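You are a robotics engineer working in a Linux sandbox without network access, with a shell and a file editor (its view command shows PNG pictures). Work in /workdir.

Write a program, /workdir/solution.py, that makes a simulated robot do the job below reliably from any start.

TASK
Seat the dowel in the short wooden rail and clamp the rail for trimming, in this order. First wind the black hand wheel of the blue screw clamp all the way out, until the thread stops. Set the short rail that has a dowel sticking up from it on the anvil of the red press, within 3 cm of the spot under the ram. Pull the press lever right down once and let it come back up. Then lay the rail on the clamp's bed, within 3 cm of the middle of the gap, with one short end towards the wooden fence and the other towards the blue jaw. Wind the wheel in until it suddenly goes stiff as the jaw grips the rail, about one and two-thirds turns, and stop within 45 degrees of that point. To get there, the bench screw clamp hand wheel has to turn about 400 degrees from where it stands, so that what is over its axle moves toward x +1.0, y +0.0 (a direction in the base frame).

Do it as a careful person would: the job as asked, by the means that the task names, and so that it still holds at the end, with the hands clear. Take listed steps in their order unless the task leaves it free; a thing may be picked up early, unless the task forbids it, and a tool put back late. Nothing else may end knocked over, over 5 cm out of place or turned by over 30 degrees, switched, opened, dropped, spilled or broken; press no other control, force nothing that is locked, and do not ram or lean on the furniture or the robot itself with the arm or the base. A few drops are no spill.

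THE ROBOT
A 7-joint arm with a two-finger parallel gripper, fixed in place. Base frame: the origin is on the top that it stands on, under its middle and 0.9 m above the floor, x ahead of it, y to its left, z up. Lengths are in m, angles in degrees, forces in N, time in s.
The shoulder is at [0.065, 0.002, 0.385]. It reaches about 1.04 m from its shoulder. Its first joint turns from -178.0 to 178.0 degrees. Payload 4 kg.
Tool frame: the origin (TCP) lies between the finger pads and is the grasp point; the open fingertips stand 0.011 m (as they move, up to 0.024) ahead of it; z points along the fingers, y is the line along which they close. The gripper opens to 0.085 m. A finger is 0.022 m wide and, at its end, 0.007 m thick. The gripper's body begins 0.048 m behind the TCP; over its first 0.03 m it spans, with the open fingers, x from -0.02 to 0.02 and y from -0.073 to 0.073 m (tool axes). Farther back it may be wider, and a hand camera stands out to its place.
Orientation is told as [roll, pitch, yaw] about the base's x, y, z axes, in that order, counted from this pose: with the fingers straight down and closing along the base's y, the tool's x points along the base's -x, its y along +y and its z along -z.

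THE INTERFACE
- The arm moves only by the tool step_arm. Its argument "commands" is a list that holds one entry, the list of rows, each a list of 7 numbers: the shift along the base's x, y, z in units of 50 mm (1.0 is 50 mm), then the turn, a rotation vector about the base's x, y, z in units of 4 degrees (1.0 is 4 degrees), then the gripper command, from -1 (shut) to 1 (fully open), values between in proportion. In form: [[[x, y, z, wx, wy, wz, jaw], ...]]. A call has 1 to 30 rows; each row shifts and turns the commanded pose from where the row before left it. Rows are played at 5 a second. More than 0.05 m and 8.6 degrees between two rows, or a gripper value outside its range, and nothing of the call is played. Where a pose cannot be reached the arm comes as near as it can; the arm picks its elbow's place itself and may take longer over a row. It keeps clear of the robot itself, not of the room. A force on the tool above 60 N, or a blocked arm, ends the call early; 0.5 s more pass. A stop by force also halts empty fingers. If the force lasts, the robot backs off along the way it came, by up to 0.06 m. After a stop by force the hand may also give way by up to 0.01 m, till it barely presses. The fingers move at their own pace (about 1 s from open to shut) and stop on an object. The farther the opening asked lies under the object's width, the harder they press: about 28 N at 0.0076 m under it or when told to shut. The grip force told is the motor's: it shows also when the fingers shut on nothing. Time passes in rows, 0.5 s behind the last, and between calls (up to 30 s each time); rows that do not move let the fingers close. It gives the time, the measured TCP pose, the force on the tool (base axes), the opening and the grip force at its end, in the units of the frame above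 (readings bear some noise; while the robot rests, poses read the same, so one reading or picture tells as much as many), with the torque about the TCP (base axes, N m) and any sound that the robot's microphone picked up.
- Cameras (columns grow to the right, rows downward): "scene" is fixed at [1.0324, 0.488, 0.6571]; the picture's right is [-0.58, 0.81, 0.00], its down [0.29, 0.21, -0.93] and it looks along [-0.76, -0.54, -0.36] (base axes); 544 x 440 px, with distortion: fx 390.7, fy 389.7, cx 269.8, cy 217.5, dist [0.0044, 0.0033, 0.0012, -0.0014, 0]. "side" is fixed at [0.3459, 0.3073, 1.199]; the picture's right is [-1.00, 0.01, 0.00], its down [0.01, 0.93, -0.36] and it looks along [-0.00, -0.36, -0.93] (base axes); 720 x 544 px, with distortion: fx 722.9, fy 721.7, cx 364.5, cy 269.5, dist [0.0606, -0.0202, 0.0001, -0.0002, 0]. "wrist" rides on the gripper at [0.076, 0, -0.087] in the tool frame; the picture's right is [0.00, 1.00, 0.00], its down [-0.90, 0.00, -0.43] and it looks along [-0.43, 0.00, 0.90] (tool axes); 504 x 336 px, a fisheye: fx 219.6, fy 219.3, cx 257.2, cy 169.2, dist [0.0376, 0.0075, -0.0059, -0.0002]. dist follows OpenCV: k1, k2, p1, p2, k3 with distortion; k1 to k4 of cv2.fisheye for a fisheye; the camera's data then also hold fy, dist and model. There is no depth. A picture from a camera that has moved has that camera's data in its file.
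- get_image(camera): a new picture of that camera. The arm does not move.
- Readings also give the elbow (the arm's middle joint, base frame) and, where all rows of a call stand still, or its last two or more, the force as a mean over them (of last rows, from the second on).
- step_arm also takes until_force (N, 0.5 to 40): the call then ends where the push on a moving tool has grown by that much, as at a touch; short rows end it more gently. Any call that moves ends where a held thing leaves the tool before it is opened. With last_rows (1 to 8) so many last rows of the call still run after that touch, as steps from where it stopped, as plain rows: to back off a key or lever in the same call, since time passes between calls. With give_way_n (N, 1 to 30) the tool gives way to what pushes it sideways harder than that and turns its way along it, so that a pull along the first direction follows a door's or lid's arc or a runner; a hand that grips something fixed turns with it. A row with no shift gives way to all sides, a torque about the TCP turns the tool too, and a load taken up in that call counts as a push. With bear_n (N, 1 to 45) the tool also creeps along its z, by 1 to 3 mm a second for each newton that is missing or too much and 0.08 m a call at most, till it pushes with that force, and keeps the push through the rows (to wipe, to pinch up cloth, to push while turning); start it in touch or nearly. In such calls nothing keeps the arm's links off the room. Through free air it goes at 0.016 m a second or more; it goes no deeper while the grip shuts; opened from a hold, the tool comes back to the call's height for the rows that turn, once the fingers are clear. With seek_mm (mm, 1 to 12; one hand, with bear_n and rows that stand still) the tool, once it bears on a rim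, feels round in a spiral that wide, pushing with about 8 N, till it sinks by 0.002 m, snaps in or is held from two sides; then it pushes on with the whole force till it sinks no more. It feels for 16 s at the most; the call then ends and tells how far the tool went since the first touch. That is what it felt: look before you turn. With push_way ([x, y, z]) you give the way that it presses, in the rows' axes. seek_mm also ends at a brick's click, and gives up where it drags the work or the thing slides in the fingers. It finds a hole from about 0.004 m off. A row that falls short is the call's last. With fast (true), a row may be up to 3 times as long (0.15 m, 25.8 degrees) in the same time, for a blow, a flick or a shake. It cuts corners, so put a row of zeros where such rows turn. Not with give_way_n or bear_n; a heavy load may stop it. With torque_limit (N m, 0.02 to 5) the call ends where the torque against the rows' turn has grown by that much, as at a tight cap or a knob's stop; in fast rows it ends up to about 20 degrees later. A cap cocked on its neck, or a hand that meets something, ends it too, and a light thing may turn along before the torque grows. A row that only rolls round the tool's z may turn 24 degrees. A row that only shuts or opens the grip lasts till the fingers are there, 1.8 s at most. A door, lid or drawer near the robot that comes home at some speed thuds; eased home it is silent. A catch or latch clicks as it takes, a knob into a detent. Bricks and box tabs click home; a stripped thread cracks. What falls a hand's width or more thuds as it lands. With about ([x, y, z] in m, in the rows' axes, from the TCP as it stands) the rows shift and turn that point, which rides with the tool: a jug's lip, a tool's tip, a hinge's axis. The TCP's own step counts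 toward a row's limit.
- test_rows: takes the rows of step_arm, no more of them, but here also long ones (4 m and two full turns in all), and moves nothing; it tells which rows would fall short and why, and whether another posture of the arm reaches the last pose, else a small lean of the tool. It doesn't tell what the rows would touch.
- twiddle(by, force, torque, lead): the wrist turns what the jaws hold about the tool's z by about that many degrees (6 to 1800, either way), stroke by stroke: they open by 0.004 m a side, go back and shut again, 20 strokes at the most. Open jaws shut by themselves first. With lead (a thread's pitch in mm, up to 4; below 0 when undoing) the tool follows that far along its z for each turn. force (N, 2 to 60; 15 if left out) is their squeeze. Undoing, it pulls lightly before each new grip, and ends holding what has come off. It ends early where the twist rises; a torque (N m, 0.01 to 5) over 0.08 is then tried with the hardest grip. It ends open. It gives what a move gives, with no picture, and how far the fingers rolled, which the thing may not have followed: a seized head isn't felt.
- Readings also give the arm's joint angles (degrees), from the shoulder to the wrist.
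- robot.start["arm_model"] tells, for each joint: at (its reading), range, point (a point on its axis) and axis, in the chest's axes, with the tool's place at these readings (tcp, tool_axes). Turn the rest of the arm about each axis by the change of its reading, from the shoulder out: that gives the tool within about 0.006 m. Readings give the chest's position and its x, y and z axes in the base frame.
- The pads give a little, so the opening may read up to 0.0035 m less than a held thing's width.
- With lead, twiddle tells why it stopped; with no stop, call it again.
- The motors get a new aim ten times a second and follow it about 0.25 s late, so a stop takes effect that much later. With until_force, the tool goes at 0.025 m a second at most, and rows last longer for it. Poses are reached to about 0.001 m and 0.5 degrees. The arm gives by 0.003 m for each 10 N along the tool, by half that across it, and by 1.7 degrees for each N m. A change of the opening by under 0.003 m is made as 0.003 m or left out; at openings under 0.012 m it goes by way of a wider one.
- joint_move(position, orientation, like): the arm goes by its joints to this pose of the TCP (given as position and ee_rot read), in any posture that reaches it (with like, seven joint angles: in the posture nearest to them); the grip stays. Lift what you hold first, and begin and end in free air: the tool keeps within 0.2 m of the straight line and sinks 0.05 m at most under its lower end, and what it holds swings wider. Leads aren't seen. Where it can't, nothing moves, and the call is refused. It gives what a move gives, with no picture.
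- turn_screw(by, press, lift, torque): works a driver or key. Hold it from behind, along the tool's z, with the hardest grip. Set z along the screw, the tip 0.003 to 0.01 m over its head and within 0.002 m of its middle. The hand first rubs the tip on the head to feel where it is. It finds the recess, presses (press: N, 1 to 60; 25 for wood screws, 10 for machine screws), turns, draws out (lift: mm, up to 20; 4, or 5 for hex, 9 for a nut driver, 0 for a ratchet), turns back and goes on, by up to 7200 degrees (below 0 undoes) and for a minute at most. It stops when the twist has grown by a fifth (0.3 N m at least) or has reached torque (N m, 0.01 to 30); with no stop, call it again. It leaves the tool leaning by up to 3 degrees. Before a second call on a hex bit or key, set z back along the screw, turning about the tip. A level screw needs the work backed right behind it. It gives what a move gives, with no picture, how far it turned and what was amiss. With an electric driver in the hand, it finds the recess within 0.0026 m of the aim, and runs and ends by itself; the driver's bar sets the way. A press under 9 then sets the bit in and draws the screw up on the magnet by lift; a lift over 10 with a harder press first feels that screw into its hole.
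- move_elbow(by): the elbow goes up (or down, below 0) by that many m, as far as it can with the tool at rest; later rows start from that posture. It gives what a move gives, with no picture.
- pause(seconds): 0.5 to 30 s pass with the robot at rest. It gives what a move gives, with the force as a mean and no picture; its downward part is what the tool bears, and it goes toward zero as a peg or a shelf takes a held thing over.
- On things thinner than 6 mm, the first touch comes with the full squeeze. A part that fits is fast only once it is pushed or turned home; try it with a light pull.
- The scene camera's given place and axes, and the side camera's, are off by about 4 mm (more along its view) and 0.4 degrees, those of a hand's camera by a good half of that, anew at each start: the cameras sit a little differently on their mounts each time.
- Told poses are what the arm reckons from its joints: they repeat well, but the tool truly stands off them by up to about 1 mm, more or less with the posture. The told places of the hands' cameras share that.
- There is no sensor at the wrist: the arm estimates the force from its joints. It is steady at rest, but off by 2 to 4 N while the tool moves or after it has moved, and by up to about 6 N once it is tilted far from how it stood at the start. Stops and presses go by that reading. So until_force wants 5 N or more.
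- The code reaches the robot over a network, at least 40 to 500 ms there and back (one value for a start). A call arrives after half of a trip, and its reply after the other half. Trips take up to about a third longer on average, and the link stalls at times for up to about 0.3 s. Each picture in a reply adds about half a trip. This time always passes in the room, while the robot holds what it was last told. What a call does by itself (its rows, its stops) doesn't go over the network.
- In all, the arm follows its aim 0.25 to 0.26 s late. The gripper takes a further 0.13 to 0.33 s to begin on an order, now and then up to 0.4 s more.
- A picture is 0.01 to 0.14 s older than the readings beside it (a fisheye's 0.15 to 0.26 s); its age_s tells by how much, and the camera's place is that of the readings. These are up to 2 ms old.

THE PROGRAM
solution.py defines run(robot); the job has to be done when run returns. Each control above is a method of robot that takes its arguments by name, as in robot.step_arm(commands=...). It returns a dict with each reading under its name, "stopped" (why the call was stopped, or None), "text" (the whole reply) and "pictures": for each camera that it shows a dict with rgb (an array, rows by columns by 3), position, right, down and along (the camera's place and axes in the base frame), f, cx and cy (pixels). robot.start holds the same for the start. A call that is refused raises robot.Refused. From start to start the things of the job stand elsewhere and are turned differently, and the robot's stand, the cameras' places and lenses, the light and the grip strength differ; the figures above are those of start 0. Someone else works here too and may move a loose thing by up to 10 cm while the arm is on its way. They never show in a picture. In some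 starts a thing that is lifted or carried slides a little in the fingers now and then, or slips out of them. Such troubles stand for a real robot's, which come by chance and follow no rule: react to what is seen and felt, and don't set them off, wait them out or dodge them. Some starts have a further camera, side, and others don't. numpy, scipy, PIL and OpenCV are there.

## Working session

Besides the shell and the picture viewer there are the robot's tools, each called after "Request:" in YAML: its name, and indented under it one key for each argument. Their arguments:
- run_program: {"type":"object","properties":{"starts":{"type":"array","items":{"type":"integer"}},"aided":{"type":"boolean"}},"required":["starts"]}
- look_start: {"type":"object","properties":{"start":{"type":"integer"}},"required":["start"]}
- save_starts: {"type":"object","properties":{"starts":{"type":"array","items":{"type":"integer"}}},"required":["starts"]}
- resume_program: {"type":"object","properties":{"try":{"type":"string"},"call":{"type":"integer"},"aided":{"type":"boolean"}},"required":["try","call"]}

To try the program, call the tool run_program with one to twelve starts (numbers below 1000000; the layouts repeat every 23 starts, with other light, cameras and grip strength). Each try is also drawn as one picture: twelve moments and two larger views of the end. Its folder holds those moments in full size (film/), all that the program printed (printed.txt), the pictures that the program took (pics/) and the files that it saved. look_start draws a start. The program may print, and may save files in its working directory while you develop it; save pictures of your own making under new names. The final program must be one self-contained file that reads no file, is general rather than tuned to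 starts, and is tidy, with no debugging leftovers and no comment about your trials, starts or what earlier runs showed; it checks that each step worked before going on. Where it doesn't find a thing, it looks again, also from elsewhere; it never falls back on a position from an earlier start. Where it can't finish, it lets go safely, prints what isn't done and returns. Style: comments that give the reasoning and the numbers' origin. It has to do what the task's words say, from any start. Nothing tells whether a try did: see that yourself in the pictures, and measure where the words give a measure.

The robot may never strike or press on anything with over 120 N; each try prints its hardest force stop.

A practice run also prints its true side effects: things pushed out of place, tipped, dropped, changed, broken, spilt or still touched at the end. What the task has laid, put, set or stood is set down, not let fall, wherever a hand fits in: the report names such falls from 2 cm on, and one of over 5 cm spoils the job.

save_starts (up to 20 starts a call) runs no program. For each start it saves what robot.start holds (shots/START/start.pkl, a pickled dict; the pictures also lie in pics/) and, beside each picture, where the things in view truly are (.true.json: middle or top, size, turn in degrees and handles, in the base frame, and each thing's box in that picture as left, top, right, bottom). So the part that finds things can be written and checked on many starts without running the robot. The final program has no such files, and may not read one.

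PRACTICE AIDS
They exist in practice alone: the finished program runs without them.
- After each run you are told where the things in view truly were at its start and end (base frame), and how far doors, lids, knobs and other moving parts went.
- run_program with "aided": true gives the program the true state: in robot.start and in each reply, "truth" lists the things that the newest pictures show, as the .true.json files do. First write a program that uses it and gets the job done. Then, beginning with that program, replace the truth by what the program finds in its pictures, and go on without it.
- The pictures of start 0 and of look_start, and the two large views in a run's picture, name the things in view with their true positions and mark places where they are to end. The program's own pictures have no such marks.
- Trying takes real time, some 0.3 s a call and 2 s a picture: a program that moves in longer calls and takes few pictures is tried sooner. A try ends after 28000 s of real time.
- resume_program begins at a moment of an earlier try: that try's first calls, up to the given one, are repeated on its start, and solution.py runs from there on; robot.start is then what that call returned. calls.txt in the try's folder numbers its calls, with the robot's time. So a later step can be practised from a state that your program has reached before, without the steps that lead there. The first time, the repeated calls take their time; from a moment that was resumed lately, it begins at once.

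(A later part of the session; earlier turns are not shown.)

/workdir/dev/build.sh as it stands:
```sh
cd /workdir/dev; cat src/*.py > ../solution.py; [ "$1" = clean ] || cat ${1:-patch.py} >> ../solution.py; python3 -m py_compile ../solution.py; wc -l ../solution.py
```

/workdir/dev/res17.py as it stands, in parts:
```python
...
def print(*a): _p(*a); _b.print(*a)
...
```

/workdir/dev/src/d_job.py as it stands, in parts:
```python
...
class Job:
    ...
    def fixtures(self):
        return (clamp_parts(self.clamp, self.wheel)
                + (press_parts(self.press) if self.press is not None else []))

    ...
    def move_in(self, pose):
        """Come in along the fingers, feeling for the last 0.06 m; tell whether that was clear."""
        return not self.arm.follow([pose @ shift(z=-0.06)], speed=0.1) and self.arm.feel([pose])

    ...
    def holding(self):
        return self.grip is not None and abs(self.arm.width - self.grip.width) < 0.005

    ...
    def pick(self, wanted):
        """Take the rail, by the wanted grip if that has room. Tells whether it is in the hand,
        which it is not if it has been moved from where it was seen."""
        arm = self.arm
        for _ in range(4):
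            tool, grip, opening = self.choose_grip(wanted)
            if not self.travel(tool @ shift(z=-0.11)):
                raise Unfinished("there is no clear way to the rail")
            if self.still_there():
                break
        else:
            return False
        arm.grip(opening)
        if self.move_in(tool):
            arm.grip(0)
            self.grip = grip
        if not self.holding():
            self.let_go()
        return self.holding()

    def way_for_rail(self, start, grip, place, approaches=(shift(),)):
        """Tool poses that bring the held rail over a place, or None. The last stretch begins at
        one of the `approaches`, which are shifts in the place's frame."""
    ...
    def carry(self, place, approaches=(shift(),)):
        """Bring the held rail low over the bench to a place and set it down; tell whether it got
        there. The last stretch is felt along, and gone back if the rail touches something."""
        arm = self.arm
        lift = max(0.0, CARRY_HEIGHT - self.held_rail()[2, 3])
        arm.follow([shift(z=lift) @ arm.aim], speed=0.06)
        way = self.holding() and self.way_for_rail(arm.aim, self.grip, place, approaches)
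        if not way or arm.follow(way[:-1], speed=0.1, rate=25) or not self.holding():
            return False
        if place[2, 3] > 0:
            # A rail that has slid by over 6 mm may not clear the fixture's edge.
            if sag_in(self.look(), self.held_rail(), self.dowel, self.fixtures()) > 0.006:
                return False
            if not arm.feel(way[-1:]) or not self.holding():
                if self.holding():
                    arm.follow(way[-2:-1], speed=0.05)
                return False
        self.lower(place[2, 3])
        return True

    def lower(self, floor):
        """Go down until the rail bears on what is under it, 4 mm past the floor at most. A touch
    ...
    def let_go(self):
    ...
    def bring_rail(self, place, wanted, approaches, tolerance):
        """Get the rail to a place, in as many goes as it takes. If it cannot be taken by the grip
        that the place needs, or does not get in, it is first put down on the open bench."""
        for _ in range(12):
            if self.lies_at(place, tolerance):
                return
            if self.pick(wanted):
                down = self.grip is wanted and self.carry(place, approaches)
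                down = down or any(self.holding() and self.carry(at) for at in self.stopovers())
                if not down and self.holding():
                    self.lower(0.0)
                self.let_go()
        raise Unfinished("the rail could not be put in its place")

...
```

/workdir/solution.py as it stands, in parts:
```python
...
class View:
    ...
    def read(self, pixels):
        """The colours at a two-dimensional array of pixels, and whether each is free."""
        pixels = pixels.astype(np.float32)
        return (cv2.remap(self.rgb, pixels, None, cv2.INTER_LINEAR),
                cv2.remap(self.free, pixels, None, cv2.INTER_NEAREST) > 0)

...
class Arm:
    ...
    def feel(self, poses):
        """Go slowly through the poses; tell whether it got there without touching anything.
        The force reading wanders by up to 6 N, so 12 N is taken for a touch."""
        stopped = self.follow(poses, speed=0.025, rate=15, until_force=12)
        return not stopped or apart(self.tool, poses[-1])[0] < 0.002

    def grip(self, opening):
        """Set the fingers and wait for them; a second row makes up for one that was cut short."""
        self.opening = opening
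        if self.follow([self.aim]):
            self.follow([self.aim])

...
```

Request:
run_program:
  starts: [1000,1001,1002,1003,1004,1005,1006,1007,1008,1009,1010,1011]

```text
start 1000: the program ran to its end; ended at 455 s after 238 calls; force stops 0; side effects: none; picture: runs/017_start1000/film.png
truly, at the start (base frame, m): bench screw clamp hand wheel middle [0.11, 0.311, 0.04], turned to 400.0 degrees (shut 0.0, open 1800.0); rail with a started dowel middle [0.593, 0.459, 0.015], turned 135.0 degrees; press anvil top [0.509, 0.339, 0.03], turned -135.0 degrees; dowel press lever middle [0.506, 0.272, 0.348], turned to -0.0 degrees (shut 0.0, open 100.0); clamp bed top [0.329, 0.095, 0.018], turned -135.0 degrees
truly, at the end (base frame, m): bench screw clamp hand wheel middle [0.116, 0.311, 0.045], turned to 603.8 degrees (shut 0.0, open 1800.0); rail with a started dowel middle [0.336, 0.102, 0.033], turned 135.0 degrees; press anvil top [0.509, 0.339, 0.03], turned -135.0 degrees; dowel press lever middle [0.506, 0.272, 0.348], turned to -0.0 degrees (shut 0.0, open 100.0); clamp bed top [0.329, 0.095, 0.018], turned -135.0 degrees; beech dowel middle [0.336, 0.102, 0.039], slid to 0.016 (shut 0.0, open 0.016); bench screw clamp jaw middle [0.249, 0.175, 0.039], slid to 0.0134 (shut 0.0, open 0.04); pine block with wet glue on its edge middle [0.495, -0.071, 0.019], turned 45.0 degrees; dowel press ram middle [0.509, 0.339, 0.22], slid to 0.0 (shut 0.0, open 0.056); plain pine block middle [0.566, -0.142, 0.019], turned 45.0 degrees; lag screw middle [0.433, -0.252, 0.369], turned -133.0 degrees
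truly, parts that move: bench screw clamp hand wheel turns from 0 (shut) to 1800 (open) degrees: 400 at the start, -0 to 604.1 on the way, 603.8 at the end; dowel press lever turns from 0 (shut) to 100 (open) degrees: -0 at the start, -0 to 79.7 on the way, -0 at the end; dowel press ram slides from 0 (shut) to 56 (open) mm: -0 at the start, -0 to 44.6 on the way, 0 at the end; beech dowel slides from 0 (shut) to 16 (open) mm: 0 at the start, 0 to 16 on the way, 16 at the end; bench screw clamp jaw slides from 0 (shut) to 40 (open) mm: 8.9 at the start, 0 to 13.4 on the way, 13.4 at the end; disc sander stop key slides from 0 (shut) to 4 (open) mm: -0 at the start, -0 to -0 on the way, -0 at the end; disc sander abrasive disc turns from 0 (shut) to 360 (open) degrees: 0 at the start, 0 to 0 on the way, 0 at the end; disc sander start key slides from 0 (shut) to 4 (open) mm: -0 at the start, -0 to -0 on the way, -0 at the end
The wheel is wound out to its stop.
The rail lies under the ram.
The dowel is pressed home and the lever is back up.
The rail lies in the clamp's gap.
The rail is clamped; the wheel went stiff after 601 degrees.
Done.

start 1001: the program ran to its end; ended at 365 s after 208 calls; force stops 0; side effects: none; picture: runs/017_start1001/film.png
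truly, at the start (base frame, m): bench screw clamp hand wheel middle [0.297, 0.142, 0.04], turned to 400.0 degrees (shut 0.0, open 1800.0); rail with a started dowel middle [0.475, 0.035, 0.015], turned 90.0 degrees; press anvil top [0.6, -0.12, 0.03], turned 180.0 degrees; dowel press lever middle [0.551, -0.165, 0.348], turned to -0.0 degrees (shut 0.0, open 100.0); clamp bed top [0.3, -0.165, 0.018], turned 180.0 degrees
truly, at the end (base frame, m): bench screw clamp hand wheel middle [0.301, 0.138, 0.045], turned to 603.6 degrees (shut 0.0, open 1800.0); rail with a started dowel middle [0.308, -0.165, 0.033], turned 90.0 degrees; press anvil top [0.6, -0.12, 0.03], turned 180.0 degrees; dowel press lever middle [0.551, -0.165, 0.348], turned to -0.0 degrees (shut 0.0, open 100.0); clamp bed top [0.3, -0.165, 0.018], turned 180.0 degrees; beech dowel middle [0.308, -0.165, 0.039], slid to 0.016 (shut 0.0, open 0.016); bench screw clamp jaw middle [0.3, -0.053, 0.039], slid to 0.0134 (shut 0.0, open 0.04); pine block with wet glue on its edge middle [0.3, -0.4, 0.019], turned 0.0 degrees; dowel press ram middle [0.6, -0.12, 0.22], slid to 0.0 (shut 0.0, open 0.056); plain pine block middle [0.3, -0.5, 0.019], turned 0.0 degrees
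truly, parts that move: bench screw clamp hand wheel turns from 0 (shut) to 1800 (open) degrees: 400 at the start, 0 to 603.6 on the way, 603.6 at the end; dowel press lever turns from 0 (shut) to 100 (open) degrees: -0 at the start, -0 to 79.7 on the way, -0 at the end; dowel press ram slides from 0 (shut) to 56 (open) mm: -0 at the start, -0 to 44.6 on the way, 0 at the end; beech dowel slides from 0 (shut) to 16 (open) mm: 0 at the start, 0 to 16 on the way, 16 at the end; bench screw clamp jaw slides from 0 (shut) to 40 (open) mm: 8.9 at the start, 0 to 13.4 on the way, 13.4 at the end
The wheel is wound out to its stop.
The rail lies under the ram.
The dowel is pressed home and the lever is back up.
The rail lies in the clamp's gap.
The rail is clamped; the wheel went stiff after 603 degrees.
Done.

start 1002: the program ran to its end; ended at 359 s after 212 calls; force stops 0; side effects: none; picture: runs/017_start1002/film.png
truly, at the start (base frame, m): bench screw clamp hand wheel middle [0.311, -0.109, 0.04], turned to 400.0 degrees (shut 0.0, open 1800.0); rail with a started dowel middle [0.485, -0.382, 0.015], turned 45.0 degrees; press anvil top [0.34, -0.509, 0.03], turned 135.0 degrees; dowel press lever middle [0.273, -0.506, 0.348], turned to -0.0 degrees (shut 0.0, open 100.0); clamp bed top [0.096, -0.329, 0.018], turned 135.0 degrees
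truly, at the end (base frame, m): bench screw clamp hand wheel middle [0.311, -0.116, 0.045], turned to 601.9 degrees (shut 0.0, open 1800.0); rail with a started dowel middle [0.103, -0.336, 0.033], turned 45.0 degrees; press anvil top [0.34, -0.509, 0.03], turned 135.0 degrees; dowel press lever middle [0.273, -0.506, 0.348], turned to -0.0 degrees (shut 0.0, open 100.0); clamp bed top [0.096, -0.329, 0.018], turned 135.0 degrees; beech dowel middle [0.103, -0.336, 0.039], slid to 0.016 (shut 0.0, open 0.016); bench screw clamp jaw middle [0.175, -0.249, 0.039], slid to 0.0134 (shut 0.0, open 0.04); pine block with wet glue on its edge middle [-0.071, -0.495, 0.019], turned -45.0 degrees; dowel press ram middle [0.34, -0.509, 0.22], slid to 0.0 (shut 0.0, open 0.056); plain pine block middle [-0.141, -0.566, 0.019], turned -45.0 degrees; lag screw middle [-0.252, -0.433, 0.369], turned 137.0 degrees
truly, parts that move: bench screw clamp hand wheel turns from 0 (shut) to 1800 (open) degrees: 400 at the start, 0 to 602.6 on the way, 601.9 at the end; dowel press lever turns from 0 (shut) to 100 (open) degrees: -0 at the start, -0 to 79.6 on the way, -0 at the end; dowel press ram slides from 0 (shut) to 56 (open) mm: -0 at the start, -0 to 44.6 on the way, 0 at the end; beech dowel slides from 0 (shut) to 16 (open) mm: 0 at the start, 0 to 16 on the way, 16 at the end; bench screw clamp jaw slides from 0 (shut) to 40 (open) mm: 8.9 at the start, 0 to 13.4 on the way, 13.4 at the end
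The wheel is wound out to its stop.
The rail lies under the ram.
The dowel is pressed home and the lever is back up.
The rail lies in the clamp's gap.
The rail is clamped; the wheel went stiff after 600 degrees.
Done.

start 1003: the program ran to its end; ended at 494 s after 225 calls; force stops 0; side effects: none; picture: runs/017_start1003/film.png
truly, at the start (base frame, m): bench screw clamp hand wheel middle [0.11, 0.311, 0.04], turned to 400.0 degrees (shut 0.0, open 1800.0); rail with a started dowel middle [0.313, 0.416, 0.015], turned 135.0 degrees; press anvil top [0.509, 0.339, 0.03], turned -135.0 degrees; dowel press lever middle [0.506, 0.272, 0.348], turned to -0.0 degrees (shut 0.0, open 100.0); clamp bed top [0.329, 0.095, 0.018], turned -135.0 degrees; dowel press ram middle [0.509, 0.339, 0.22], slid to -0.0 (shut 0.0, open 0.056)
truly, at the end (base frame, m): bench screw clamp hand wheel middle [0.116, 0.311, 0.045], turned to 602.6 degrees (shut 0.0, open 1800.0); rail with a started dowel middle [0.337, 0.103, 0.033], turned 135.0 degrees; press anvil top [0.509, 0.339, 0.03], turned -135.0 degrees; dowel press lever middle [0.506, 0.272, 0.348], turned to -0.0 degrees (shut 0.0, open 100.0); clamp bed top [0.329, 0.095, 0.018], turned -135.0 degrees; beech dowel middle [0.337, 0.103, 0.039], slid to 0.016 (shut 0.0, open 0.016); bench screw clamp jaw middle [0.249, 0.175, 0.039], slid to 0.0134 (shut 0.0, open 0.04); pine block with wet glue on its edge middle [0.495, -0.071, 0.019], turned 45.0 degrees; dowel press ram middle [0.509, 0.339, 0.22], slid to 0.0 (shut 0.0, open 0.056); plain pine block middle [0.566, -0.142, 0.019], turned 45.0 degrees
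truly, parts that move: bench screw clamp hand wheel turns from 0 (shut) to 1800 (open) degrees: 400 at the start, -0 to 602.9 on the way, 602.6 at the end; dowel press lever turns from 0 (shut) to 100 (open) degrees: -0 at the start, -0 to 79.7 on the way, -0 at the end; dowel press ram slides from 0 (shut) to 56 (open) mm: -0 at the start, -0 to 44.6 on the way, 0 at the end; beech dowel slides from 0 (shut) to 16 (open) mm: 0 at the start, 0 to 16 on the way, 16 at the end; bench screw clamp jaw slides from 0 (shut) to 40 (open) mm: 8.9 at the start, 0 to 13.4 on the way, 13.4 at the end; disc sander stop key slides from 0 (shut) to 4 (open) mm: -0 at the start, -0 to -0 on the way, -0 at the end; disc sander start key slides from 0 (shut) to 4 (open) mm: -0 at the start, -0 to -0 on the way, -0 at the end
The wheel is wound out to its stop.
The rail lies under the ram.
The dowel is pressed home and the lever is back up.
The rail lies in the clamp's gap.
The rail is clamped; the wheel went stiff after 602 degrees.
Done.

start 1004: the program ran to its end; ended at 416 s after 221 calls; force stops 0; side effects: none; picture: runs/017_start1004/film.png
truly, at the start (base frame, m): bench screw clamp hand wheel middle [0.11, 0.311, 0.04], turned to 400.0 degrees (shut 0.0, open 1800.0); rail with a started dowel middle [0.57, 0.452, 0.015], turned 135.0 degrees; press anvil top [0.509, 0.339, 0.03], turned -135.0 degrees; dowel press lever middle [0.506, 0.272, 0.348], turned to -0.0 degrees (shut 0.0, open 100.0); clamp bed top [0.329, 0.095, 0.018], turned -135.0 degrees
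truly, at the end (base frame, m): bench screw clamp hand wheel middle [0.116, 0.311, 0.045], turned to 603.8 degrees (shut 0.0, open 1800.0); rail with a started dowel middle [0.336, 0.103, 0.033], turned 135.0 degrees; press anvil top [0.509, 0.339, 0.03], turned -135.0 degrees; dowel press lever middle [0.506, 0.272, 0.348], turned to -0.0 degrees (shut 0.0, open 100.0); clamp bed top [0.329, 0.095, 0.018], turned -135.0 degrees; beech dowel middle [0.336, 0.103, 0.039], slid to 0.016 (shut 0.0, open 0.016); bench screw clamp jaw middle [0.249, 0.175, 0.039], slid to 0.0134 (shut 0.0, open 0.04); pine block with wet glue on its edge middle [0.495, -0.071, 0.019], turned 45.0 degrees; dowel press ram middle [0.509, 0.339, 0.22], slid to 0.0 (shut 0.0, open 0.056); plain pine block middle [0.566, -0.142, 0.019], turned 45.0 degrees
truly, parts that move: bench screw clamp hand wheel turns from 0 (shut) to 1800 (open) degrees: 400 at the start, -0 to 603.8 on the way, 603.8 at the end; dowel press lever turns from 0 (shut) to 100 (open) degrees: -0 at the start, -0 to 79.7 on the way, -0 at the end; dowel press ram slides from 0 (shut) to 56 (open) mm: -0 at the start, -0 to 44.6 on the way, 0 at the end; beech dowel slides from 0 (shut) to 16 (open) mm: 0 at the start, 0 to 16 on the way, 16 at the end; bench screw clamp jaw slides from 0 (shut) to 40 (open) mm: 8.9 at the start, 0 to 13.4 on the way, 13.4 at the end; disc sander abrasive disc turns from 0 (shut) to 360 (open) degrees: 0 at the start, 0 to 0 on the way, 0 at the end; disc sander stop key slides from 0 (shut) to 4 (open) mm: -0 at the start, -0 to -0 on the way, -0 at the end; disc sander start key slides from 0 (shut) to 4 (open) mm: -0 at the start, -0 to -0 on the way, -0 at the end
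The wheel is wound out to its stop.
The rail lies under the ram.
The dowel is pressed home and the lever is back up.
The rail lies in the clamp's gap.
The rail is clamped; the wheel went stiff after 603 degrees.
Done.

start 1005: the program ran to its end; ended at 426 s after 210 calls; force stops 0; side effects: none; picture: runs/017_start1005/film.png
truly, at the start (base frame, m): bench screw clamp hand wheel middle [0.11, 0.311, 0.04], turned to 400.0 degrees (shut 0.0, open 1800.0); rail with a started dowel middle [0.355, 0.362, 0.015], turned 135.0 degrees; press anvil top [0.509, 0.339, 0.03], turned -135.0 degrees; dowel press lever middle [0.506, 0.272, 0.348], turned to -0.0 degrees (shut 0.0, open 100.0); clamp bed top [0.329, 0.095, 0.018], turned -135.0 degrees
truly, at the end (base frame, m): bench screw clamp hand wheel middle [0.116, 0.311, 0.045], turned to 602.9 degrees (shut 0.0, open 1800.0); rail with a started dowel middle [0.336, 0.103, 0.033], turned 135.0 degrees; press anvil top [0.509, 0.339, 0.03], turned -135.0 degrees; dowel press lever middle [0.506, 0.272, 0.348], turned to -0.0 degrees (shut 0.0, open 100.0); clamp bed top [0.329, 0.095, 0.018], turned -135.0 degrees; beech dowel middle [0.336, 0.103, 0.039], slid to 0.016 (shut 0.0, open 0.016); bench screw clamp jaw middle [0.249, 0.175, 0.039], slid to 0.0134 (shut 0.0, open 0.04); pine block with wet glue on its edge middle [0.495, -0.071, 0.019], turned 45.0 degrees; dowel press ram middle [0.509, 0.339, 0.22], slid to 0.0 (shut 0.0, open 0.056); plain pine block middle [0.566, -0.142, 0.019], turned 45.0 degrees
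truly, parts that move: bench screw clamp hand wheel turns from 0 (shut) to 1800 (open) degrees: 400 at the start, -0 to 602.9 on the way, 602.9 at the end; dowel press lever turns from 0 (shut) to 100 (open) degrees: -0 at the start, -0 to 79.6 on the way, -0 at the end; dowel press ram slides from 0 (shut) to 56 (open) mm: -0 at the start, -0 to 44.6 on the way, 0 at the end; beech dowel slides from 0 (shut) to 16 (open) mm: 0 at the start, 0 to 16 on the way, 16 at the end; bench screw clamp jaw slides from 0 (shut) to 40 (open) mm: 8.9 at the start, 0 to 13.4 on the way, 13.4 at the end
The wheel is wound out to its stop.
The rail lies under the ram.
The dowel is pressed home and the lever is back up.
The rail lies in the clamp's gap.
The rail is clamped; the wheel went stiff after 603 degrees.
Done.

start 1006: the program ran to its end; ended at 354 s after 202 calls; force stops 0; side effects: none; picture: runs/017_start1006/film.png
truly, at the start (base frame, m): bench screw clamp hand wheel middle [0.11, 0.311, 0.04], turned to 400.0 degrees (shut 0.0, open 1800.0); rail with a started dowel middle [0.362, 0.392, 0.015], turned 135.0 degrees; press anvil top [0.509, 0.339, 0.03], turned -135.0 degrees; dowel press lever middle [0.506, 0.272, 0.348], turned to -0.0 degrees (shut 0.0, open 100.0); clamp bed top [0.329, 0.095, 0.018], turned -135.0 degrees; dowel press ram middle [0.509, 0.339, 0.22], slid to -0.0 (shut 0.0, open 0.056); tile levelling wedge middle [0.454, -0.225, 0.516], turned -138.0 degrees; mending plate middle [0.46, -0.227, 0.436], turned -136.0 degrees
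truly, at the end (base frame, m): bench screw clamp hand wheel middle [0.116, 0.311, 0.045], turned to 601.8 degrees (shut 0.0, open 1800.0); rail with a started dowel middle [0.336, 0.102, 0.033], turned 135.0 degrees; press anvil top [0.509, 0.339, 0.03], turned -135.0 degrees; dowel press lever middle [0.506, 0.272, 0.348], turned to -0.0 degrees (shut 0.0, open 100.0); clamp bed top [0.329, 0.095, 0.018], turned -135.0 degrees; beech dowel middle [0.336, 0.102, 0.039], slid to 0.016 (shut 0.0, open 0.016); bench screw clamp jaw middle [0.249, 0.175, 0.039], slid to 0.0134 (shut 0.0, open 0.04); pine block with wet glue on its edge middle [0.495, -0.071, 0.019], turned 45.0 degrees; dowel press ram middle [0.509, 0.339, 0.22], slid to 0.0 (shut 0.0, open 0.056); plain pine block middle [0.566, -0.142, 0.019], turned 45.0 degrees
truly, parts that move: bench screw clamp hand wheel turns from 0 (shut) to 1800 (open) degrees: 400 at the start, -0 to 601.8 on the way, 601.8 at the end; dowel press lever turns from 0 (shut) to 100 (open) degrees: -0 at the start, -0 to 79.7 on the way, -0 at the end; dowel press ram slides from 0 (shut) to 56 (open) mm: -0 at the start, -0 to 44.6 on the way, 0 at the end; beech dowel slides from 0 (shut) to 16 (open) mm: 0 at the start, 0 to 16 on the way, 16 at the end; bench screw clamp jaw slides from 0 (shut) to 40 (open) mm: 8.9 at the start, 0 to 13.4 on the way, 13.4 at the end
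The wheel is wound out to its stop.
The rail lies under the ram.
The dowel is pressed home and the lever is back up.
The rail lies in the clamp's gap.
The rail is clamped; the wheel went stiff after 600 degrees.
Done.

start 1007: the program ran to its end; ended at 363 s after 208 calls; force stops 0; side effects: none; picture: runs/017_start1007/film.png
truly, at the start (base frame, m): bench screw clamp hand wheel middle [0.11, 0.311, 0.04], turned to 400.0 degrees (shut 0.0, open 1800.0); rail with a started dowel middle [0.309, 0.35, 0.015], turned 135.0 degrees; press anvil top [0.509, 0.339, 0.03], turned -135.0 degrees; dowel press lever middle [0.506, 0.272, 0.348], turned to -0.0 degrees (shut 0.0, open 100.0); clamp bed top [0.329, 0.095, 0.018], turned -135.0 degrees; tile levelling wedge middle [0.455, -0.225, 0.516], turned -138.0 degrees; mending plate middle [0.46, -0.227, 0.436], turned -136.0 degrees; top left screw drawer middle [0.467, -0.261, 0.598], slid to 0.0 (shut 0.0, open 0.125); second left screw drawer middle [0.467, -0.261, 0.525], slid to 0.0 (shut 0.0, open 0.125); mending plate middle [0.434, -0.249, 0.436], turned -136.0 degrees; brass cabinet knob middle [0.375, -0.288, 0.521], turned -117.0 degrees; third left screw drawer middle [0.467, -0.261, 0.452], slid to 0.0 (shut 0.0, open 0.125); lag screw middle [0.458, -0.227, 0.369], turned -138.0 degrees; magnetic catch middle [0.364, -0.29, 0.441], turned -136.0 degrees; lag screw middle [0.433, -0.252, 0.369], turned -133.0 degrees; bottom left screw drawer middle [0.467, -0.261, 0.379], slid to 0.0 (shut 0.0, open 0.125)
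truly, at the end (base frame, m): bench screw clamp hand wheel middle [0.116, 0.311, 0.045], turned to 602.3 degrees (shut 0.0, open 1800.0); rail with a started dowel middle [0.335, 0.101, 0.033], turned 135.0 degrees; press anvil top [0.509, 0.339, 0.03], turned -135.0 degrees; dowel press lever middle [0.506, 0.272, 0.348], turned to -0.0 degrees (shut 0.0, open 100.0); clamp bed top [0.329, 0.095, 0.018], turned -135.0 degrees; beech dowel middle [0.335, 0.101, 0.039], slid to 0.016 (shut 0.0, open 0.016); bench screw clamp jaw middle [0.249, 0.175, 0.039], slid to 0.0134 (shut 0.0, open 0.04); pine block with wet glue on its edge middle [0.495, -0.071, 0.019], turned 45.0 degrees; dowel press ram middle [0.509, 0.339, 0.22], slid to 0.0 (shut 0.0, open 0.056); plain pine block middle [0.566, -0.141, 0.019], turned 45.0 degrees; lag screw middle [0.458, -0.227, 0.369], turned -138.0 degrees; lag screw middle [0.433, -0.252, 0.369], turned -133.0 degrees
truly, parts that move: bench screw clamp hand wheel turns from 0 (shut) to 1800 (open) degrees: 400 at the start, 0 to 602.7 on the way, 602.3 at the end; dowel press lever turns from 0 (shut) to 100 (open) degrees: -0 at the start, -0 to 79.7 on the way, -0 at the end; top left screw drawer slides from 0 (shut) to 125 (open) mm: 0 at the start, 0 to 0 on the way, 0 at the end; second left screw drawer slides from 0 (shut) to 125 (open) mm: 0 at the start, 0 to 0 on the way, 0 at the end; third left screw drawer slides from 0 (shut) to 125 (open) mm: 0 at the start, 0 to 0 on the way, 0 at the end; bottom left screw drawer slides from 0 (shut) to 125 (open) mm: 0 at the start, 0 to 0 on the way, 0 at the end; dowel press ram slides from 0 (shut) to 56 (open) mm: -0 at the start, -0 to 44.6 on the way, 0 at the end;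 beech dowel slides from 0 (shut) to 16 (open) mm: 0 at the start, 0 to 16 on the way, 16 at the end
The wheel is wound out to its stop.
The rail lies under the ram.
The dowel is pressed home and the lever is back up.
The rail lies in the clamp's gap.
The rail is clamped; the wheel went stiff after 600 degrees.
Done.

start 1008: the program ran to its end; ended at 407 s after 237 calls; force stops 0; side effects: none; picture: runs/017_start1008/film.png
truly, at the start (base frame, m): bench screw clamp hand wheel middle [0.11, 0.311, 0.04], turned to 400.0 degrees (shut 0.0, open 1800.0); rail with a started dowel middle [0.219, 0.313, 0.015], turned 135.0 degrees; press anvil top [0.509, 0.339, 0.03], turned -135.0 degrees; dowel press lever middle [0.506, 0.272, 0.348], turned to -0.0 degrees (shut 0.0, open 100.0); clamp bed top [0.329, 0.095, 0.018], turned -135.0 degrees; dowel press ram middle [0.509, 0.339, 0.22], slid to -0.0 (shut 0.0, open 0.056)
truly, at the end (base frame, m): bench screw clamp hand wheel middle [0.116, 0.311, 0.045], turned to 602.8 degrees (shut 0.0, open 1800.0); rail with a started dowel middle [0.335, 0.102, 0.033], turned 135.0 degrees; press anvil top [0.509, 0.339, 0.03], turned -135.0 degrees; dowel press lever middle [0.506, 0.272, 0.348], turned to -0.0 degrees (shut 0.0, open 100.0); clamp bed top [0.329, 0.095, 0.018], turned -135.0 degrees; beech dowel middle [0.335, 0.102, 0.039], slid to 0.016 (shut 0.0, open 0.016); bench screw clamp jaw middle [0.249, 0.175, 0.039], slid to 0.0134 (shut 0.0, open 0.04); pine block with wet glue on its edge middle [0.495, -0.071, 0.019], turned 45.0 degrees; dowel press ram middle [0.509, 0.339, 0.22], slid to 0.0 (shut 0.0, open 0.056); plain pine block middle [0.566, -0.142, 0.019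], turned 45.0 degrees; lag screw middle [0.458, -0.227, 0.369], turned -138.0 degrees; lag screw middle [0.433, -0.252, 0.369], turned -133.0 degrees
truly, parts that move: bench screw clamp hand wheel turns from 0 (shut) to 1800 (open) degrees: 400 at the start, -0 to 603.1 on the way, 602.8 at the end; dowel press lever turns from 0 (shut) to 100 (open) degrees: -0 at the start, -0 to 79.6 on the way, -0 at the end; dowel press ram slides from 0 (shut) to 56 (open) mm: -0 at the start, -0 to 44.6 on the way, 0 at the end; beech dowel slides from 0 (shut) to 16 (open) mm: 0 at the start, 0 to 16 on the way, 16 at the end; bench screw clamp jaw slides from 0 (shut) to 40 (open) mm: 8.9 at the start, 0 to 13.4 on the way, 13.4 at the end
The wheel is wound out to its stop.
The rail lies under the ram.
The dowel is pressed home and the lever is back up.
The rail lies in the clamp's gap.
The rail is clamped; the wheel went stiff after 603 degrees.
Done.

start 1009: the program ran to its end; ended at 425 s after 213 calls; force stops 0; side effects: none; picture: runs/017_start1009/film.png
truly, at the start (base frame, m): bench screw clamp hand wheel middle [0.11, 0.311, 0.04], turned to 400.0 degrees (shut 0.0, open 1800.0); rail with a started dowel middle [0.318, 0.431, 0.015], turned 135.0 degrees; press anvil top [0.509, 0.339, 0.03], turned -135.0 degrees; dowel press lever middle [0.506, 0.272, 0.348], turned to -0.0 degrees (shut 0.0, open 100.0); clamp bed top [0.329, 0.095, 0.018], turned -135.0 degrees; dowel press ram middle [0.509, 0.339, 0.22], slid to -0.0 (shut 0.0, open 0.056); tile levelling wedge middle [0.455, -0.225, 0.516], turned -138.0 degrees; mending plate middle [0.46, -0.227, 0.436], turned -136.0 degrees; second left screw drawer middle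 [0.467, -0.261, 0.525], slid to 0.0 (shut 0.0, open 0.125); mending plate middle [0.434, -0.249, 0.436], turned -136.0 degrees; top left screw drawer middle [0.467, -0.261, 0.598], slid to 0.0 (shut 0.0, open 0.125); lag screw middle [0.458, -0.227, 0.369], turned -138.0 degrees; third left screw drawer middle [0.467, -0.261, 0.452], slid to 0.0 (shut 0.0, open 0.125)
truly, at the end (base frame, m): bench screw clamp hand wheel middle [0.116, 0.311, 0.045], turned to 602.5 degrees (shut 0.0, open 1800.0); rail with a started dowel middle [0.336, 0.103, 0.033], turned 135.0 degrees; press anvil top [0.509, 0.339, 0.03], turned -135.0 degrees; dowel press lever middle [0.506, 0.272, 0.348], turned to -0.0 degrees (shut 0.0, open 100.0); clamp bed top [0.329, 0.095, 0.018], turned -135.0 degrees; beech dowel middle [0.336, 0.103, 0.039], slid to 0.016 (shut 0.0, open 0.016); bench screw clamp jaw middle [0.249, 0.175, 0.039], slid to 0.0134 (shut 0.0, open 0.04); pine block with wet glue on its edge middle [0.495, -0.071, 0.019], turned 45.0 degrees; dowel press ram middle [0.509, 0.339, 0.22], slid to 0.0 (shut 0.0, open 0.056); plain pine block middle [0.566, -0.141, 0.019], turned 45.0 degrees; lag screw middle [0.458, -0.227, 0.369], turned -138.0 degrees; lag screw middle [0.433, -0.252, 0.369], turned -133.0 degrees
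truly, parts that move: bench screw clamp hand wheel turns from 0 (shut) to 1800 (open) degrees: 400 at the start, 0 to 603.2 on the way, 602.5 at the end; dowel press lever turns from 0 (shut) to 100 (open) degrees: -0 at the start, -0 to 79.6 on the way, -0 at the end; dowel press ram slides from 0 (shut) to 56 (open) mm: -0 at the start, -0 to 44.6 on the way, 0 at the end; second left screw drawer slides from 0 (shut) to 125 (open) mm: 0 at the start, 0 to 0 on the way, 0 at the end; top left screw drawer slides from 0 (shut) to 125 (open) mm: 0 at the start, 0 to 0 on the way, 0 at the end; third left screw drawer slides from 0 (shut) to 125 (open) mm: 0 at the start, 0 to 0 on the way, 0 at the end; beech dowel slides from 0 (shut) to 16 (open) mm: 0 at the start, 0 to 16 on the way, 16 at the end; bench screw clamp jaw slides from 0 (shut) to 40 (open) mm: 8.9 at the start, 0 to 13.4 on the way, 13.4 at the end
The wheel is wound out to its stop.
The rail lies under the ram.
The dowel is pressed home and the lever is back up.
The rail lies in the clamp's gap.
The rail is clamped; the wheel went stiff after 603 degrees.
Done.

start 1010: the program ran to its end; ended at 428 s after 242 calls; force stops 0; side effects: none; picture: runs/017_start1010/film.png
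truly, at the start (base frame, m): bench screw clamp hand wheel middle [0.297, 0.142, 0.04], turned to 400.0 degrees (shut 0.0, open 1800.0); rail with a started dowel middle [0.471, 0.007, 0.015], turned 90.0 degrees; press anvil top [0.6, -0.12, 0.03], turned 180.0 degrees; dowel press lever middle [0.551, -0.165, 0.348], turned to -0.0 degrees (shut 0.0, open 100.0); clamp bed top [0.3, -0.165, 0.018], turned 180.0 degrees
truly, at the end (base frame, m): bench screw clamp hand wheel middle [0.301, 0.138, 0.045], turned to 604.6 degrees (shut 0.0, open 1800.0); rail with a started dowel middle [0.308, -0.165, 0.033], turned 90.0 degrees; press anvil top [0.6, -0.12, 0.03], turned 180.0 degrees; dowel press lever middle [0.551, -0.165, 0.348], turned to -0.0 degrees (shut 0.0, open 100.0); clamp bed top [0.3, -0.165, 0.018], turned 180.0 degrees; beech dowel middle [0.308, -0.165, 0.039], slid to 0.016 (shut 0.0, open 0.016); bench screw clamp jaw middle [0.3, -0.053, 0.039], slid to 0.0134 (shut 0.0, open 0.04); pine block with wet glue on its edge middle [0.3, -0.4, 0.019], turned 0.0 degrees; dowel press ram middle [0.6, -0.12, 0.22], slid to 0.0 (shut 0.0, open 0.056); plain pine block middle [0.3, -0.5, 0.019], turned 0.0 degrees; lag screw middle [0.128, -0.485, 0.369], turned -178.0 degrees
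truly, parts that move: bench screw clamp hand wheel turns from 0 (shut) to 1800 (open) degrees: 400 at the start, -0 to 604.6 on the way, 604.6 at the end; dowel press lever turns from 0 (shut) to 100 (open) degrees: -0 at the start, -0 to 79.7 on the way, -0 at the end; dowel press ram slides from 0 (shut) to 56 (open) mm: -0 at the start, -0 to 44.6 on the way, 0 at the end; beech dowel slides from 0 (shut) to 16 (open) mm: 0 at the start, 0 to 16 on the way, 16 at the end; bench screw clamp jaw slides from 0 (shut) to 40 (open) mm: 8.9 at the start, 0 to 13.4 on the way, 13.4 at the end; disc sander stop key slides from 0 (shut) to 4 (open) mm: -0 at the start, -0 to -0 on the way, -0 at the end
The wheel is wound out to its stop.
The rail lies under the ram.
The dowel is pressed home and the lever is back up.
The rail lies in the clamp's gap.
The rail is clamped; the wheel went stiff after 604 degrees.
Done.

start 1011: the program ran to its end; ended at 401 s after 218 calls; force stops 0; side effects: none; picture: runs/017_start1011/film.png
truly, at the start (base frame, m): bench screw clamp hand wheel middle [0.11, 0.311, 0.04], turned to 400.0 degrees (shut 0.0, open 1800.0); rail with a started dowel middle [0.444, 0.537, 0.015], turned 135.0 degrees; press anvil top [0.509, 0.339, 0.03], turned -135.0 degrees; dowel press lever middle [0.506, 0.272, 0.348], turned to -0.0 degrees (shut 0.0, open 100.0); clamp bed top [0.329, 0.095, 0.018], turned -135.0 degrees
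truly, at the end (base frame, m): bench screw clamp hand wheel middle [0.116, 0.311, 0.045], turned to 603.7 degrees (shut 0.0, open 1800.0); rail with a started dowel middle [0.336, 0.102, 0.033], turned 135.0 degrees; press anvil top [0.509, 0.339, 0.03], turned -135.0 degrees; dowel press lever middle [0.506, 0.272, 0.348], turned to -0.0 degrees (shut 0.0, open 100.0); clamp bed top [0.329, 0.095, 0.018], turned -135.0 degrees; beech dowel middle [0.336, 0.102, 0.039], slid to 0.016 (shut 0.0, open 0.016); bench screw clamp jaw middle [0.249, 0.175, 0.039], slid to 0.0134 (shut 0.0, open 0.04); pine block with wet glue on its edge middle [0.495, -0.071, 0.019], turned 45.0 degrees; dowel press ram middle [0.509, 0.339, 0.22], slid to 0.0 (shut 0.0, open 0.056); plain pine block middle [0.566, -0.142, 0.019], turned 45.0 degrees; lag screw middle [0.458, -0.227, 0.369], turned -138.0 degrees; lag screw middle [0.433, -0.252, 0.369], turned -133.0 degrees
truly, parts that move: bench screw clamp hand wheel turns from 0 (shut) to 1800 (open) degrees: 400 at the start, -0 to 603.7 on the way, 603.7 at the end; dowel press lever turns from 0 (shut) to 100 (open) degrees: -0 at the start, -0 to 79.7 on the way, -0 at the end; dowel press ram slides from 0 (shut) to 56 (open) mm: -0 at the start, -0 to 44.6 on the way, 0 at the end; beech dowel slides from 0 (shut) to 16 (open) mm: 0 at the start, 0 to 16 on the way, 16 at the end; bench screw clamp jaw slides from 0 (shut) to 40 (open) mm: 8.9 at the start, 0 to 13.4 on the way, 13.4 at the end; disc sander stop key slides from 0 (shut) to 4 (open) mm: -0 at the start, -0 to -0 on the way, -0 at the end
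The wheel is wound out to its stop.
The rail lies under the ram.
The dowel is pressed home and the lever is back up.
The rail lies in the clamp's gap.
The rail is clamped; the wheel went stiff after 601 degrees.
Done.
```

View /workdir/runs/017_start1003/film.png

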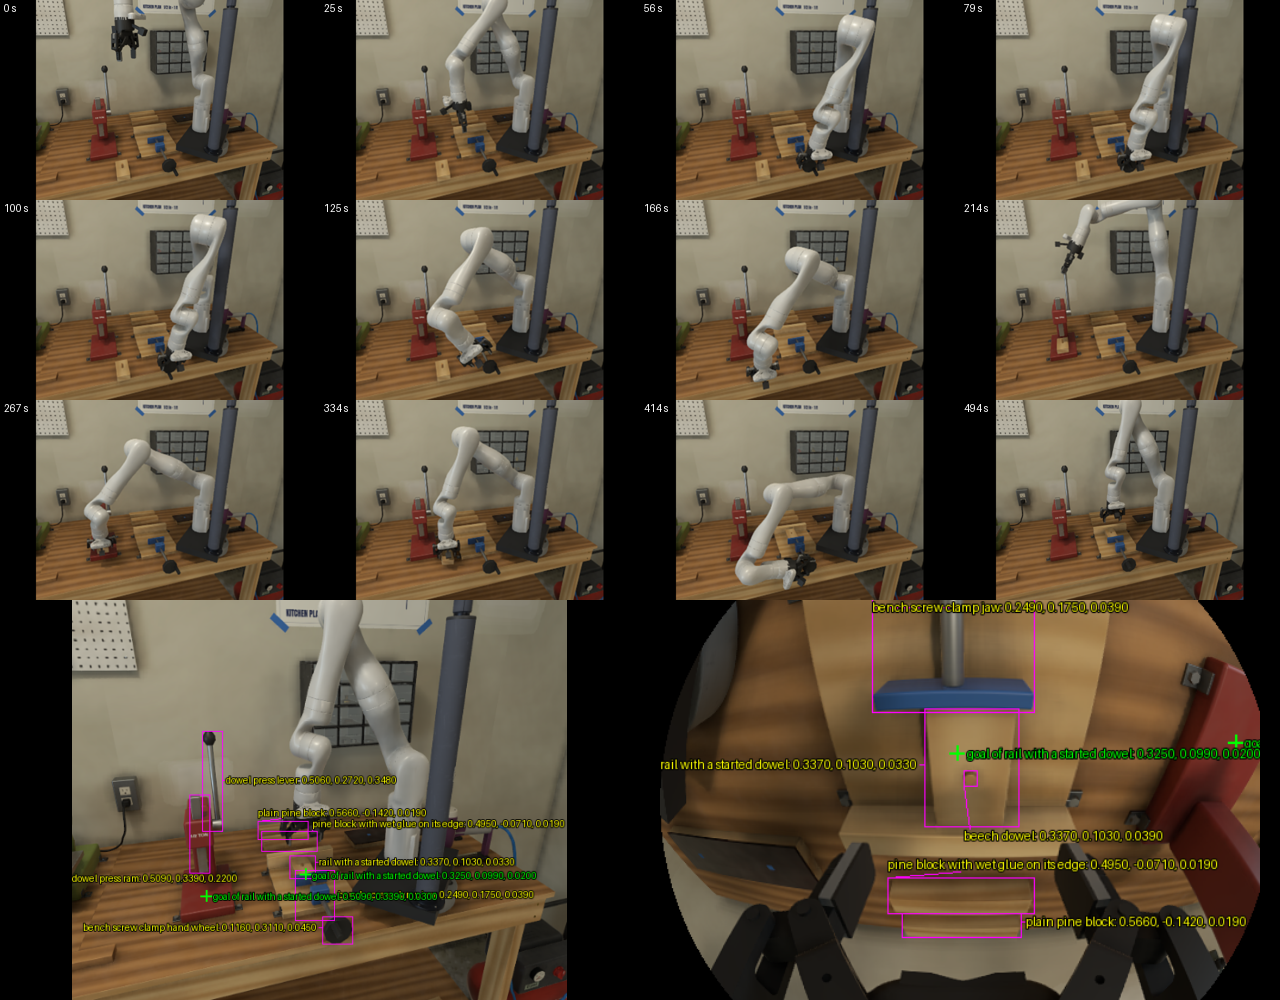

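```bash
cd /workdir/runs; ls 017_start1003 017_start1003/pics | head -70; cat 017_start1003/pics/*wrist.json | head -c 900; echo; head -5 017_start1003/calls.txt; cat ../dev/mont.py; for d in 017_*; do echo $d $(grep -c get_image $d/calls.txt); done
```

```text
017_start1003:
calls.txt
film
film.png
pics
printed.txt
solution.py

017_start1003/pics:
000_scene.json
000_scene.png
000_side.json
000_side.png
000_wrist.json
000_wrist.png
005_wrist.json
005_wrist.png
009_wrist.json
009_wrist.png
013_wrist.json
013_wrist.png
018_wrist.json
018_wrist.png
023_wrist.json
023_wrist.png
028_wrist.json
028_wrist.png
077_wrist.json
077_wrist.png
080_wrist.json
080_wrist.png
085_wrist.json
085_wrist.png
090_wrist.json
090_wrist.png
094_wrist.json
094_wrist.png
103_wrist.json
103_wrist.png
115_wrist.json
115_wrist.png
146_wrist.json
146_wrist.png
149_wrist.json
149_wrist.png
165_wrist.json
165_wrist.png
168_wrist.json
168_wrist.png
182_wrist.json
182_wrist.png
185_wrist.json
185_wrist.png
194_wrist.json
194_wrist.png
205_wrist.json
205_wrist.png
210_wrist.json
210_wrist.png
263_wrist.json
263_wrist.png
268_wrist.json
268_wrist.png
{"position": [0.2227, 0.3501, 0.6368], "right": [0.001, 1.0, -0.0006], "down": [0.9028, -0.0006, 0.43], "along": [0.43, -0.001, -0.9028], "f": 219.6, "cx": 257.2, "cy": 169.2, "fy": 219.3, "dist": [0.0376, 0.0075, -0.0059, -0.0002], "model": "fisheye", "age_s": 0.187}{"position": [0.2189, 0.397, 0.6464], "right": [0.7079, 0.7063, -0.0004], "down": [0.637, -0.6382, 0.4325], "along": [0.3052, -0.3064, -0.9017], "f": 219.6, "cx": 257.2, "cy": 169.2, "fy": 219.3, "dist": [0.0376, 0.0075, -0.0059, -0.0002], "model": "fisheye", "age_s": 0.187}{"position": [0.2756, 0.5758, 0.2681], "right": [0.712, 0.7022, 0.0005], "down": [0.3463, -0.3518, 0.8697], "along": [0.6108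, -0.619, -0.4936], "f": 219.6, "cx": 257.2, "cy": 169.2, "fy": 219.3, "dist": [0.0376, 0.0075, -0.0059, -0.0002], "model": "fisheye", "age_s": 0.187}{"position": [0.2477, 0.3826, 0.3046], "right": [0.7068, 0.7074, 0.0009], "down": [
1 1.8 s step_arm
2 5.4 s joint_move
3 6.9 s pause
4 7.4 s get_image
5 12.4 s step_arm
import cv2,numpy as np,sys,glob,os
def mont(files,cols=3,w=660,out='/workdir/dev/z.png',gamma=1.0):
    ims=[]
    for f in files:
        im=cv2.imread(f); im=cv2.resize(im,(w,int(w*im.shape[0]/im.shape[1])),interpolation=cv2.INTER_CUBIC)
        if gamma!=1: im=(255*(im/255.)**gamma).astype(np.uint8)
        cv2.putText(im,os.path.basename(f)[:-4],(5,22),0,0.7,(0,255,255),2); ims.append(im)
    h=max(i.shape[0] for i in ims); ims=[np.pad(i,((0,h-i.shape[0]),(0,0),(0,0))) for i in ims]
    while len(ims)%cols: ims.append(np.zeros_like(ims[0]))
    cv2.imwrite(out,np.vstack([np.hstack(ims[r:r+cols]) for r in range(0,len(ims),cols)]))
if __name__=='__main__':
    mont(sys.argv[3:],int(sys.argv[1]),int(sys.argv[2]))
017_start1000 24
017_start1001 20
017_start1002 20
017_start1003 24
017_start1004 22
017_start1005 20
017_start1006 20
017_start1007 20
017_start1008 22
017_start1009 22
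017_start1010 26
017_start1011 22
```

```bash
cd /workdir/dev && python3 mont.py 4 400 $(ls ../runs/017_start1003/pics/*wrist.png | tail -n +9 | head -16)
```

```text
(no output)
```

View /workdir/dev/z.png

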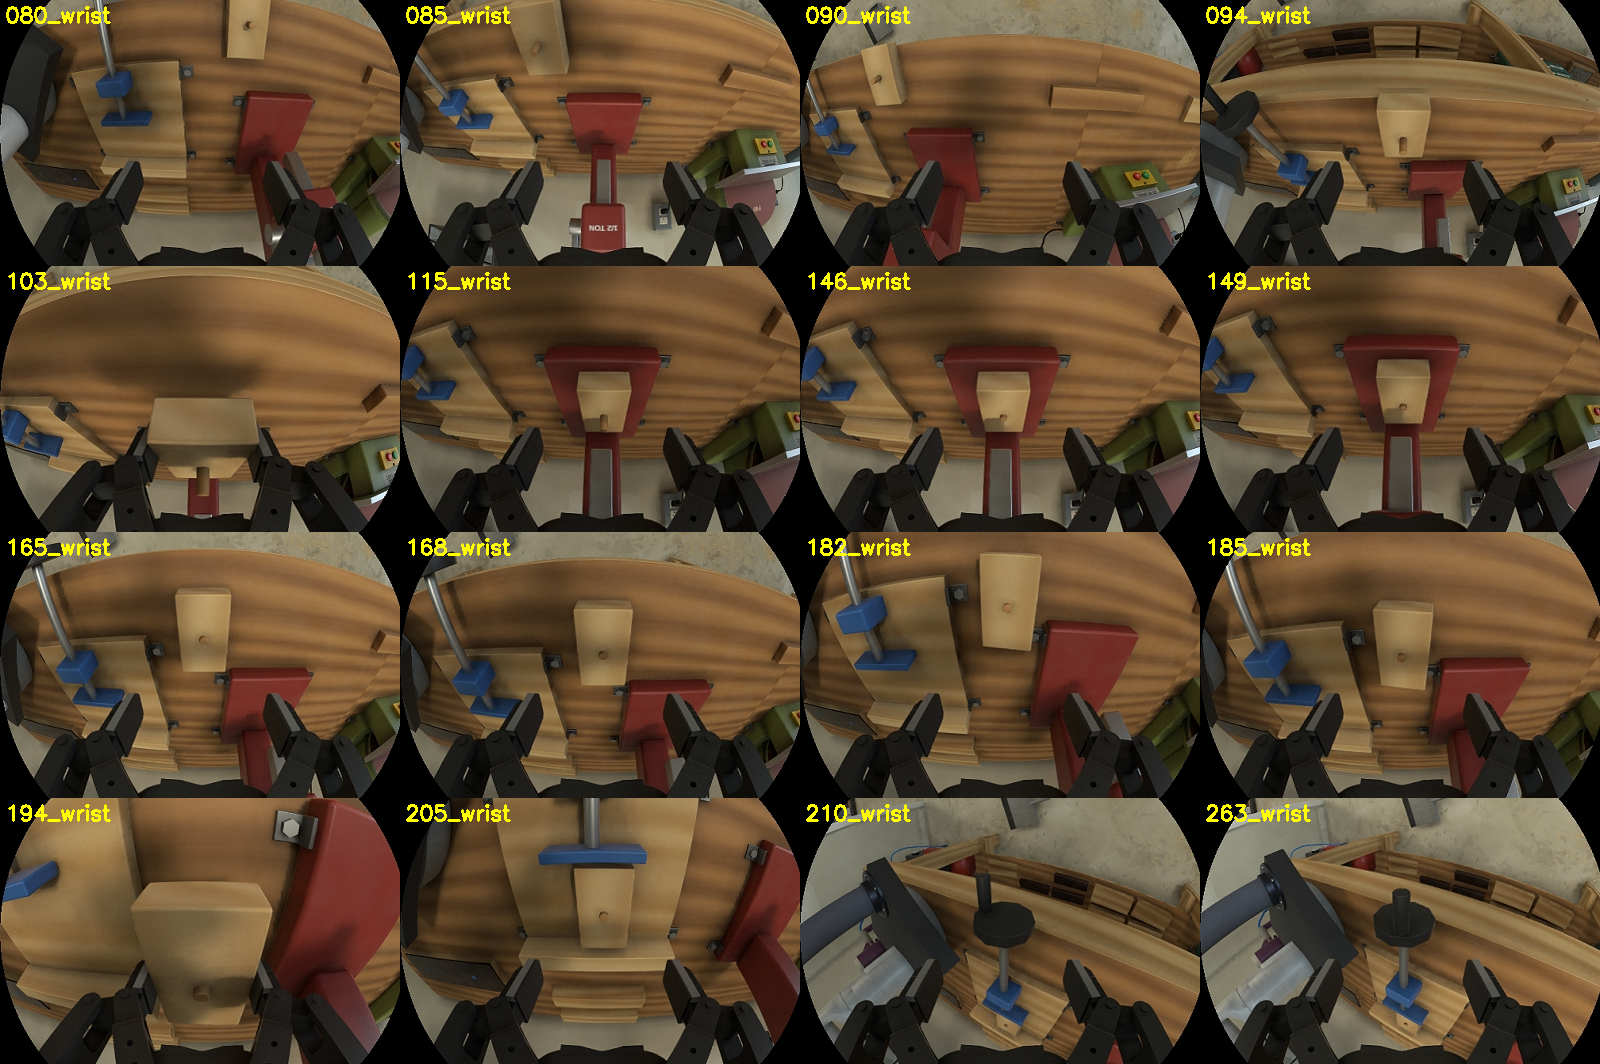

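```bash
cd /workdir/dev && python3 - <<'E'
p='src/d_job.py'; s=open(p).read()
def rep(a,b):
    global s
    assert s.count(a)==1,a
    s=s.replace(a,b)
rep("""        if self.move_in(tool):
            arm.grip(0)
            self.grip = grip
        if not self.holding():
            self.let_go()
        return self.holding()
""","""        clear = self.move_in(tool)
        if clear:
            arm.grip(0)
            self.grip = grip
        if not self.holding():
            print("The fingers missed the rail." if clear else "The hand touched something.")
            self.let_go()
        return self.holding()
""")
rep("""self.dowel, self.fixtures()) > 0.006:
                return False
            if not arm.feel(way[-1:]) or not self.holding():
                if self.holding():
                    arm.follow""","""self.dowel, self.fixtures()) > 0.006:
                print("The rail has slid in the fingers.")
                return False
            if not arm.feel(way[-1:]) or not self.holding():
                if self.holding():
                    print("The rail touched something on its way in.")
                    arm.follow""")
rep("""                if not down and self.holding():
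                    self.lower(0.0)
                self.let_go()
""","""                if not self.holding():
                    print("The rail has slipped out of the fingers.")
                elif not down:
                    self.lower(0.0)
                self.let_go()
""")
open(p,'w').write(s)
E
bash build.sh clean; awk 'length>100{print FNR}' ../solution.py; cp ../solution.py v2.py
```

```text
1152 ../solution.py
```

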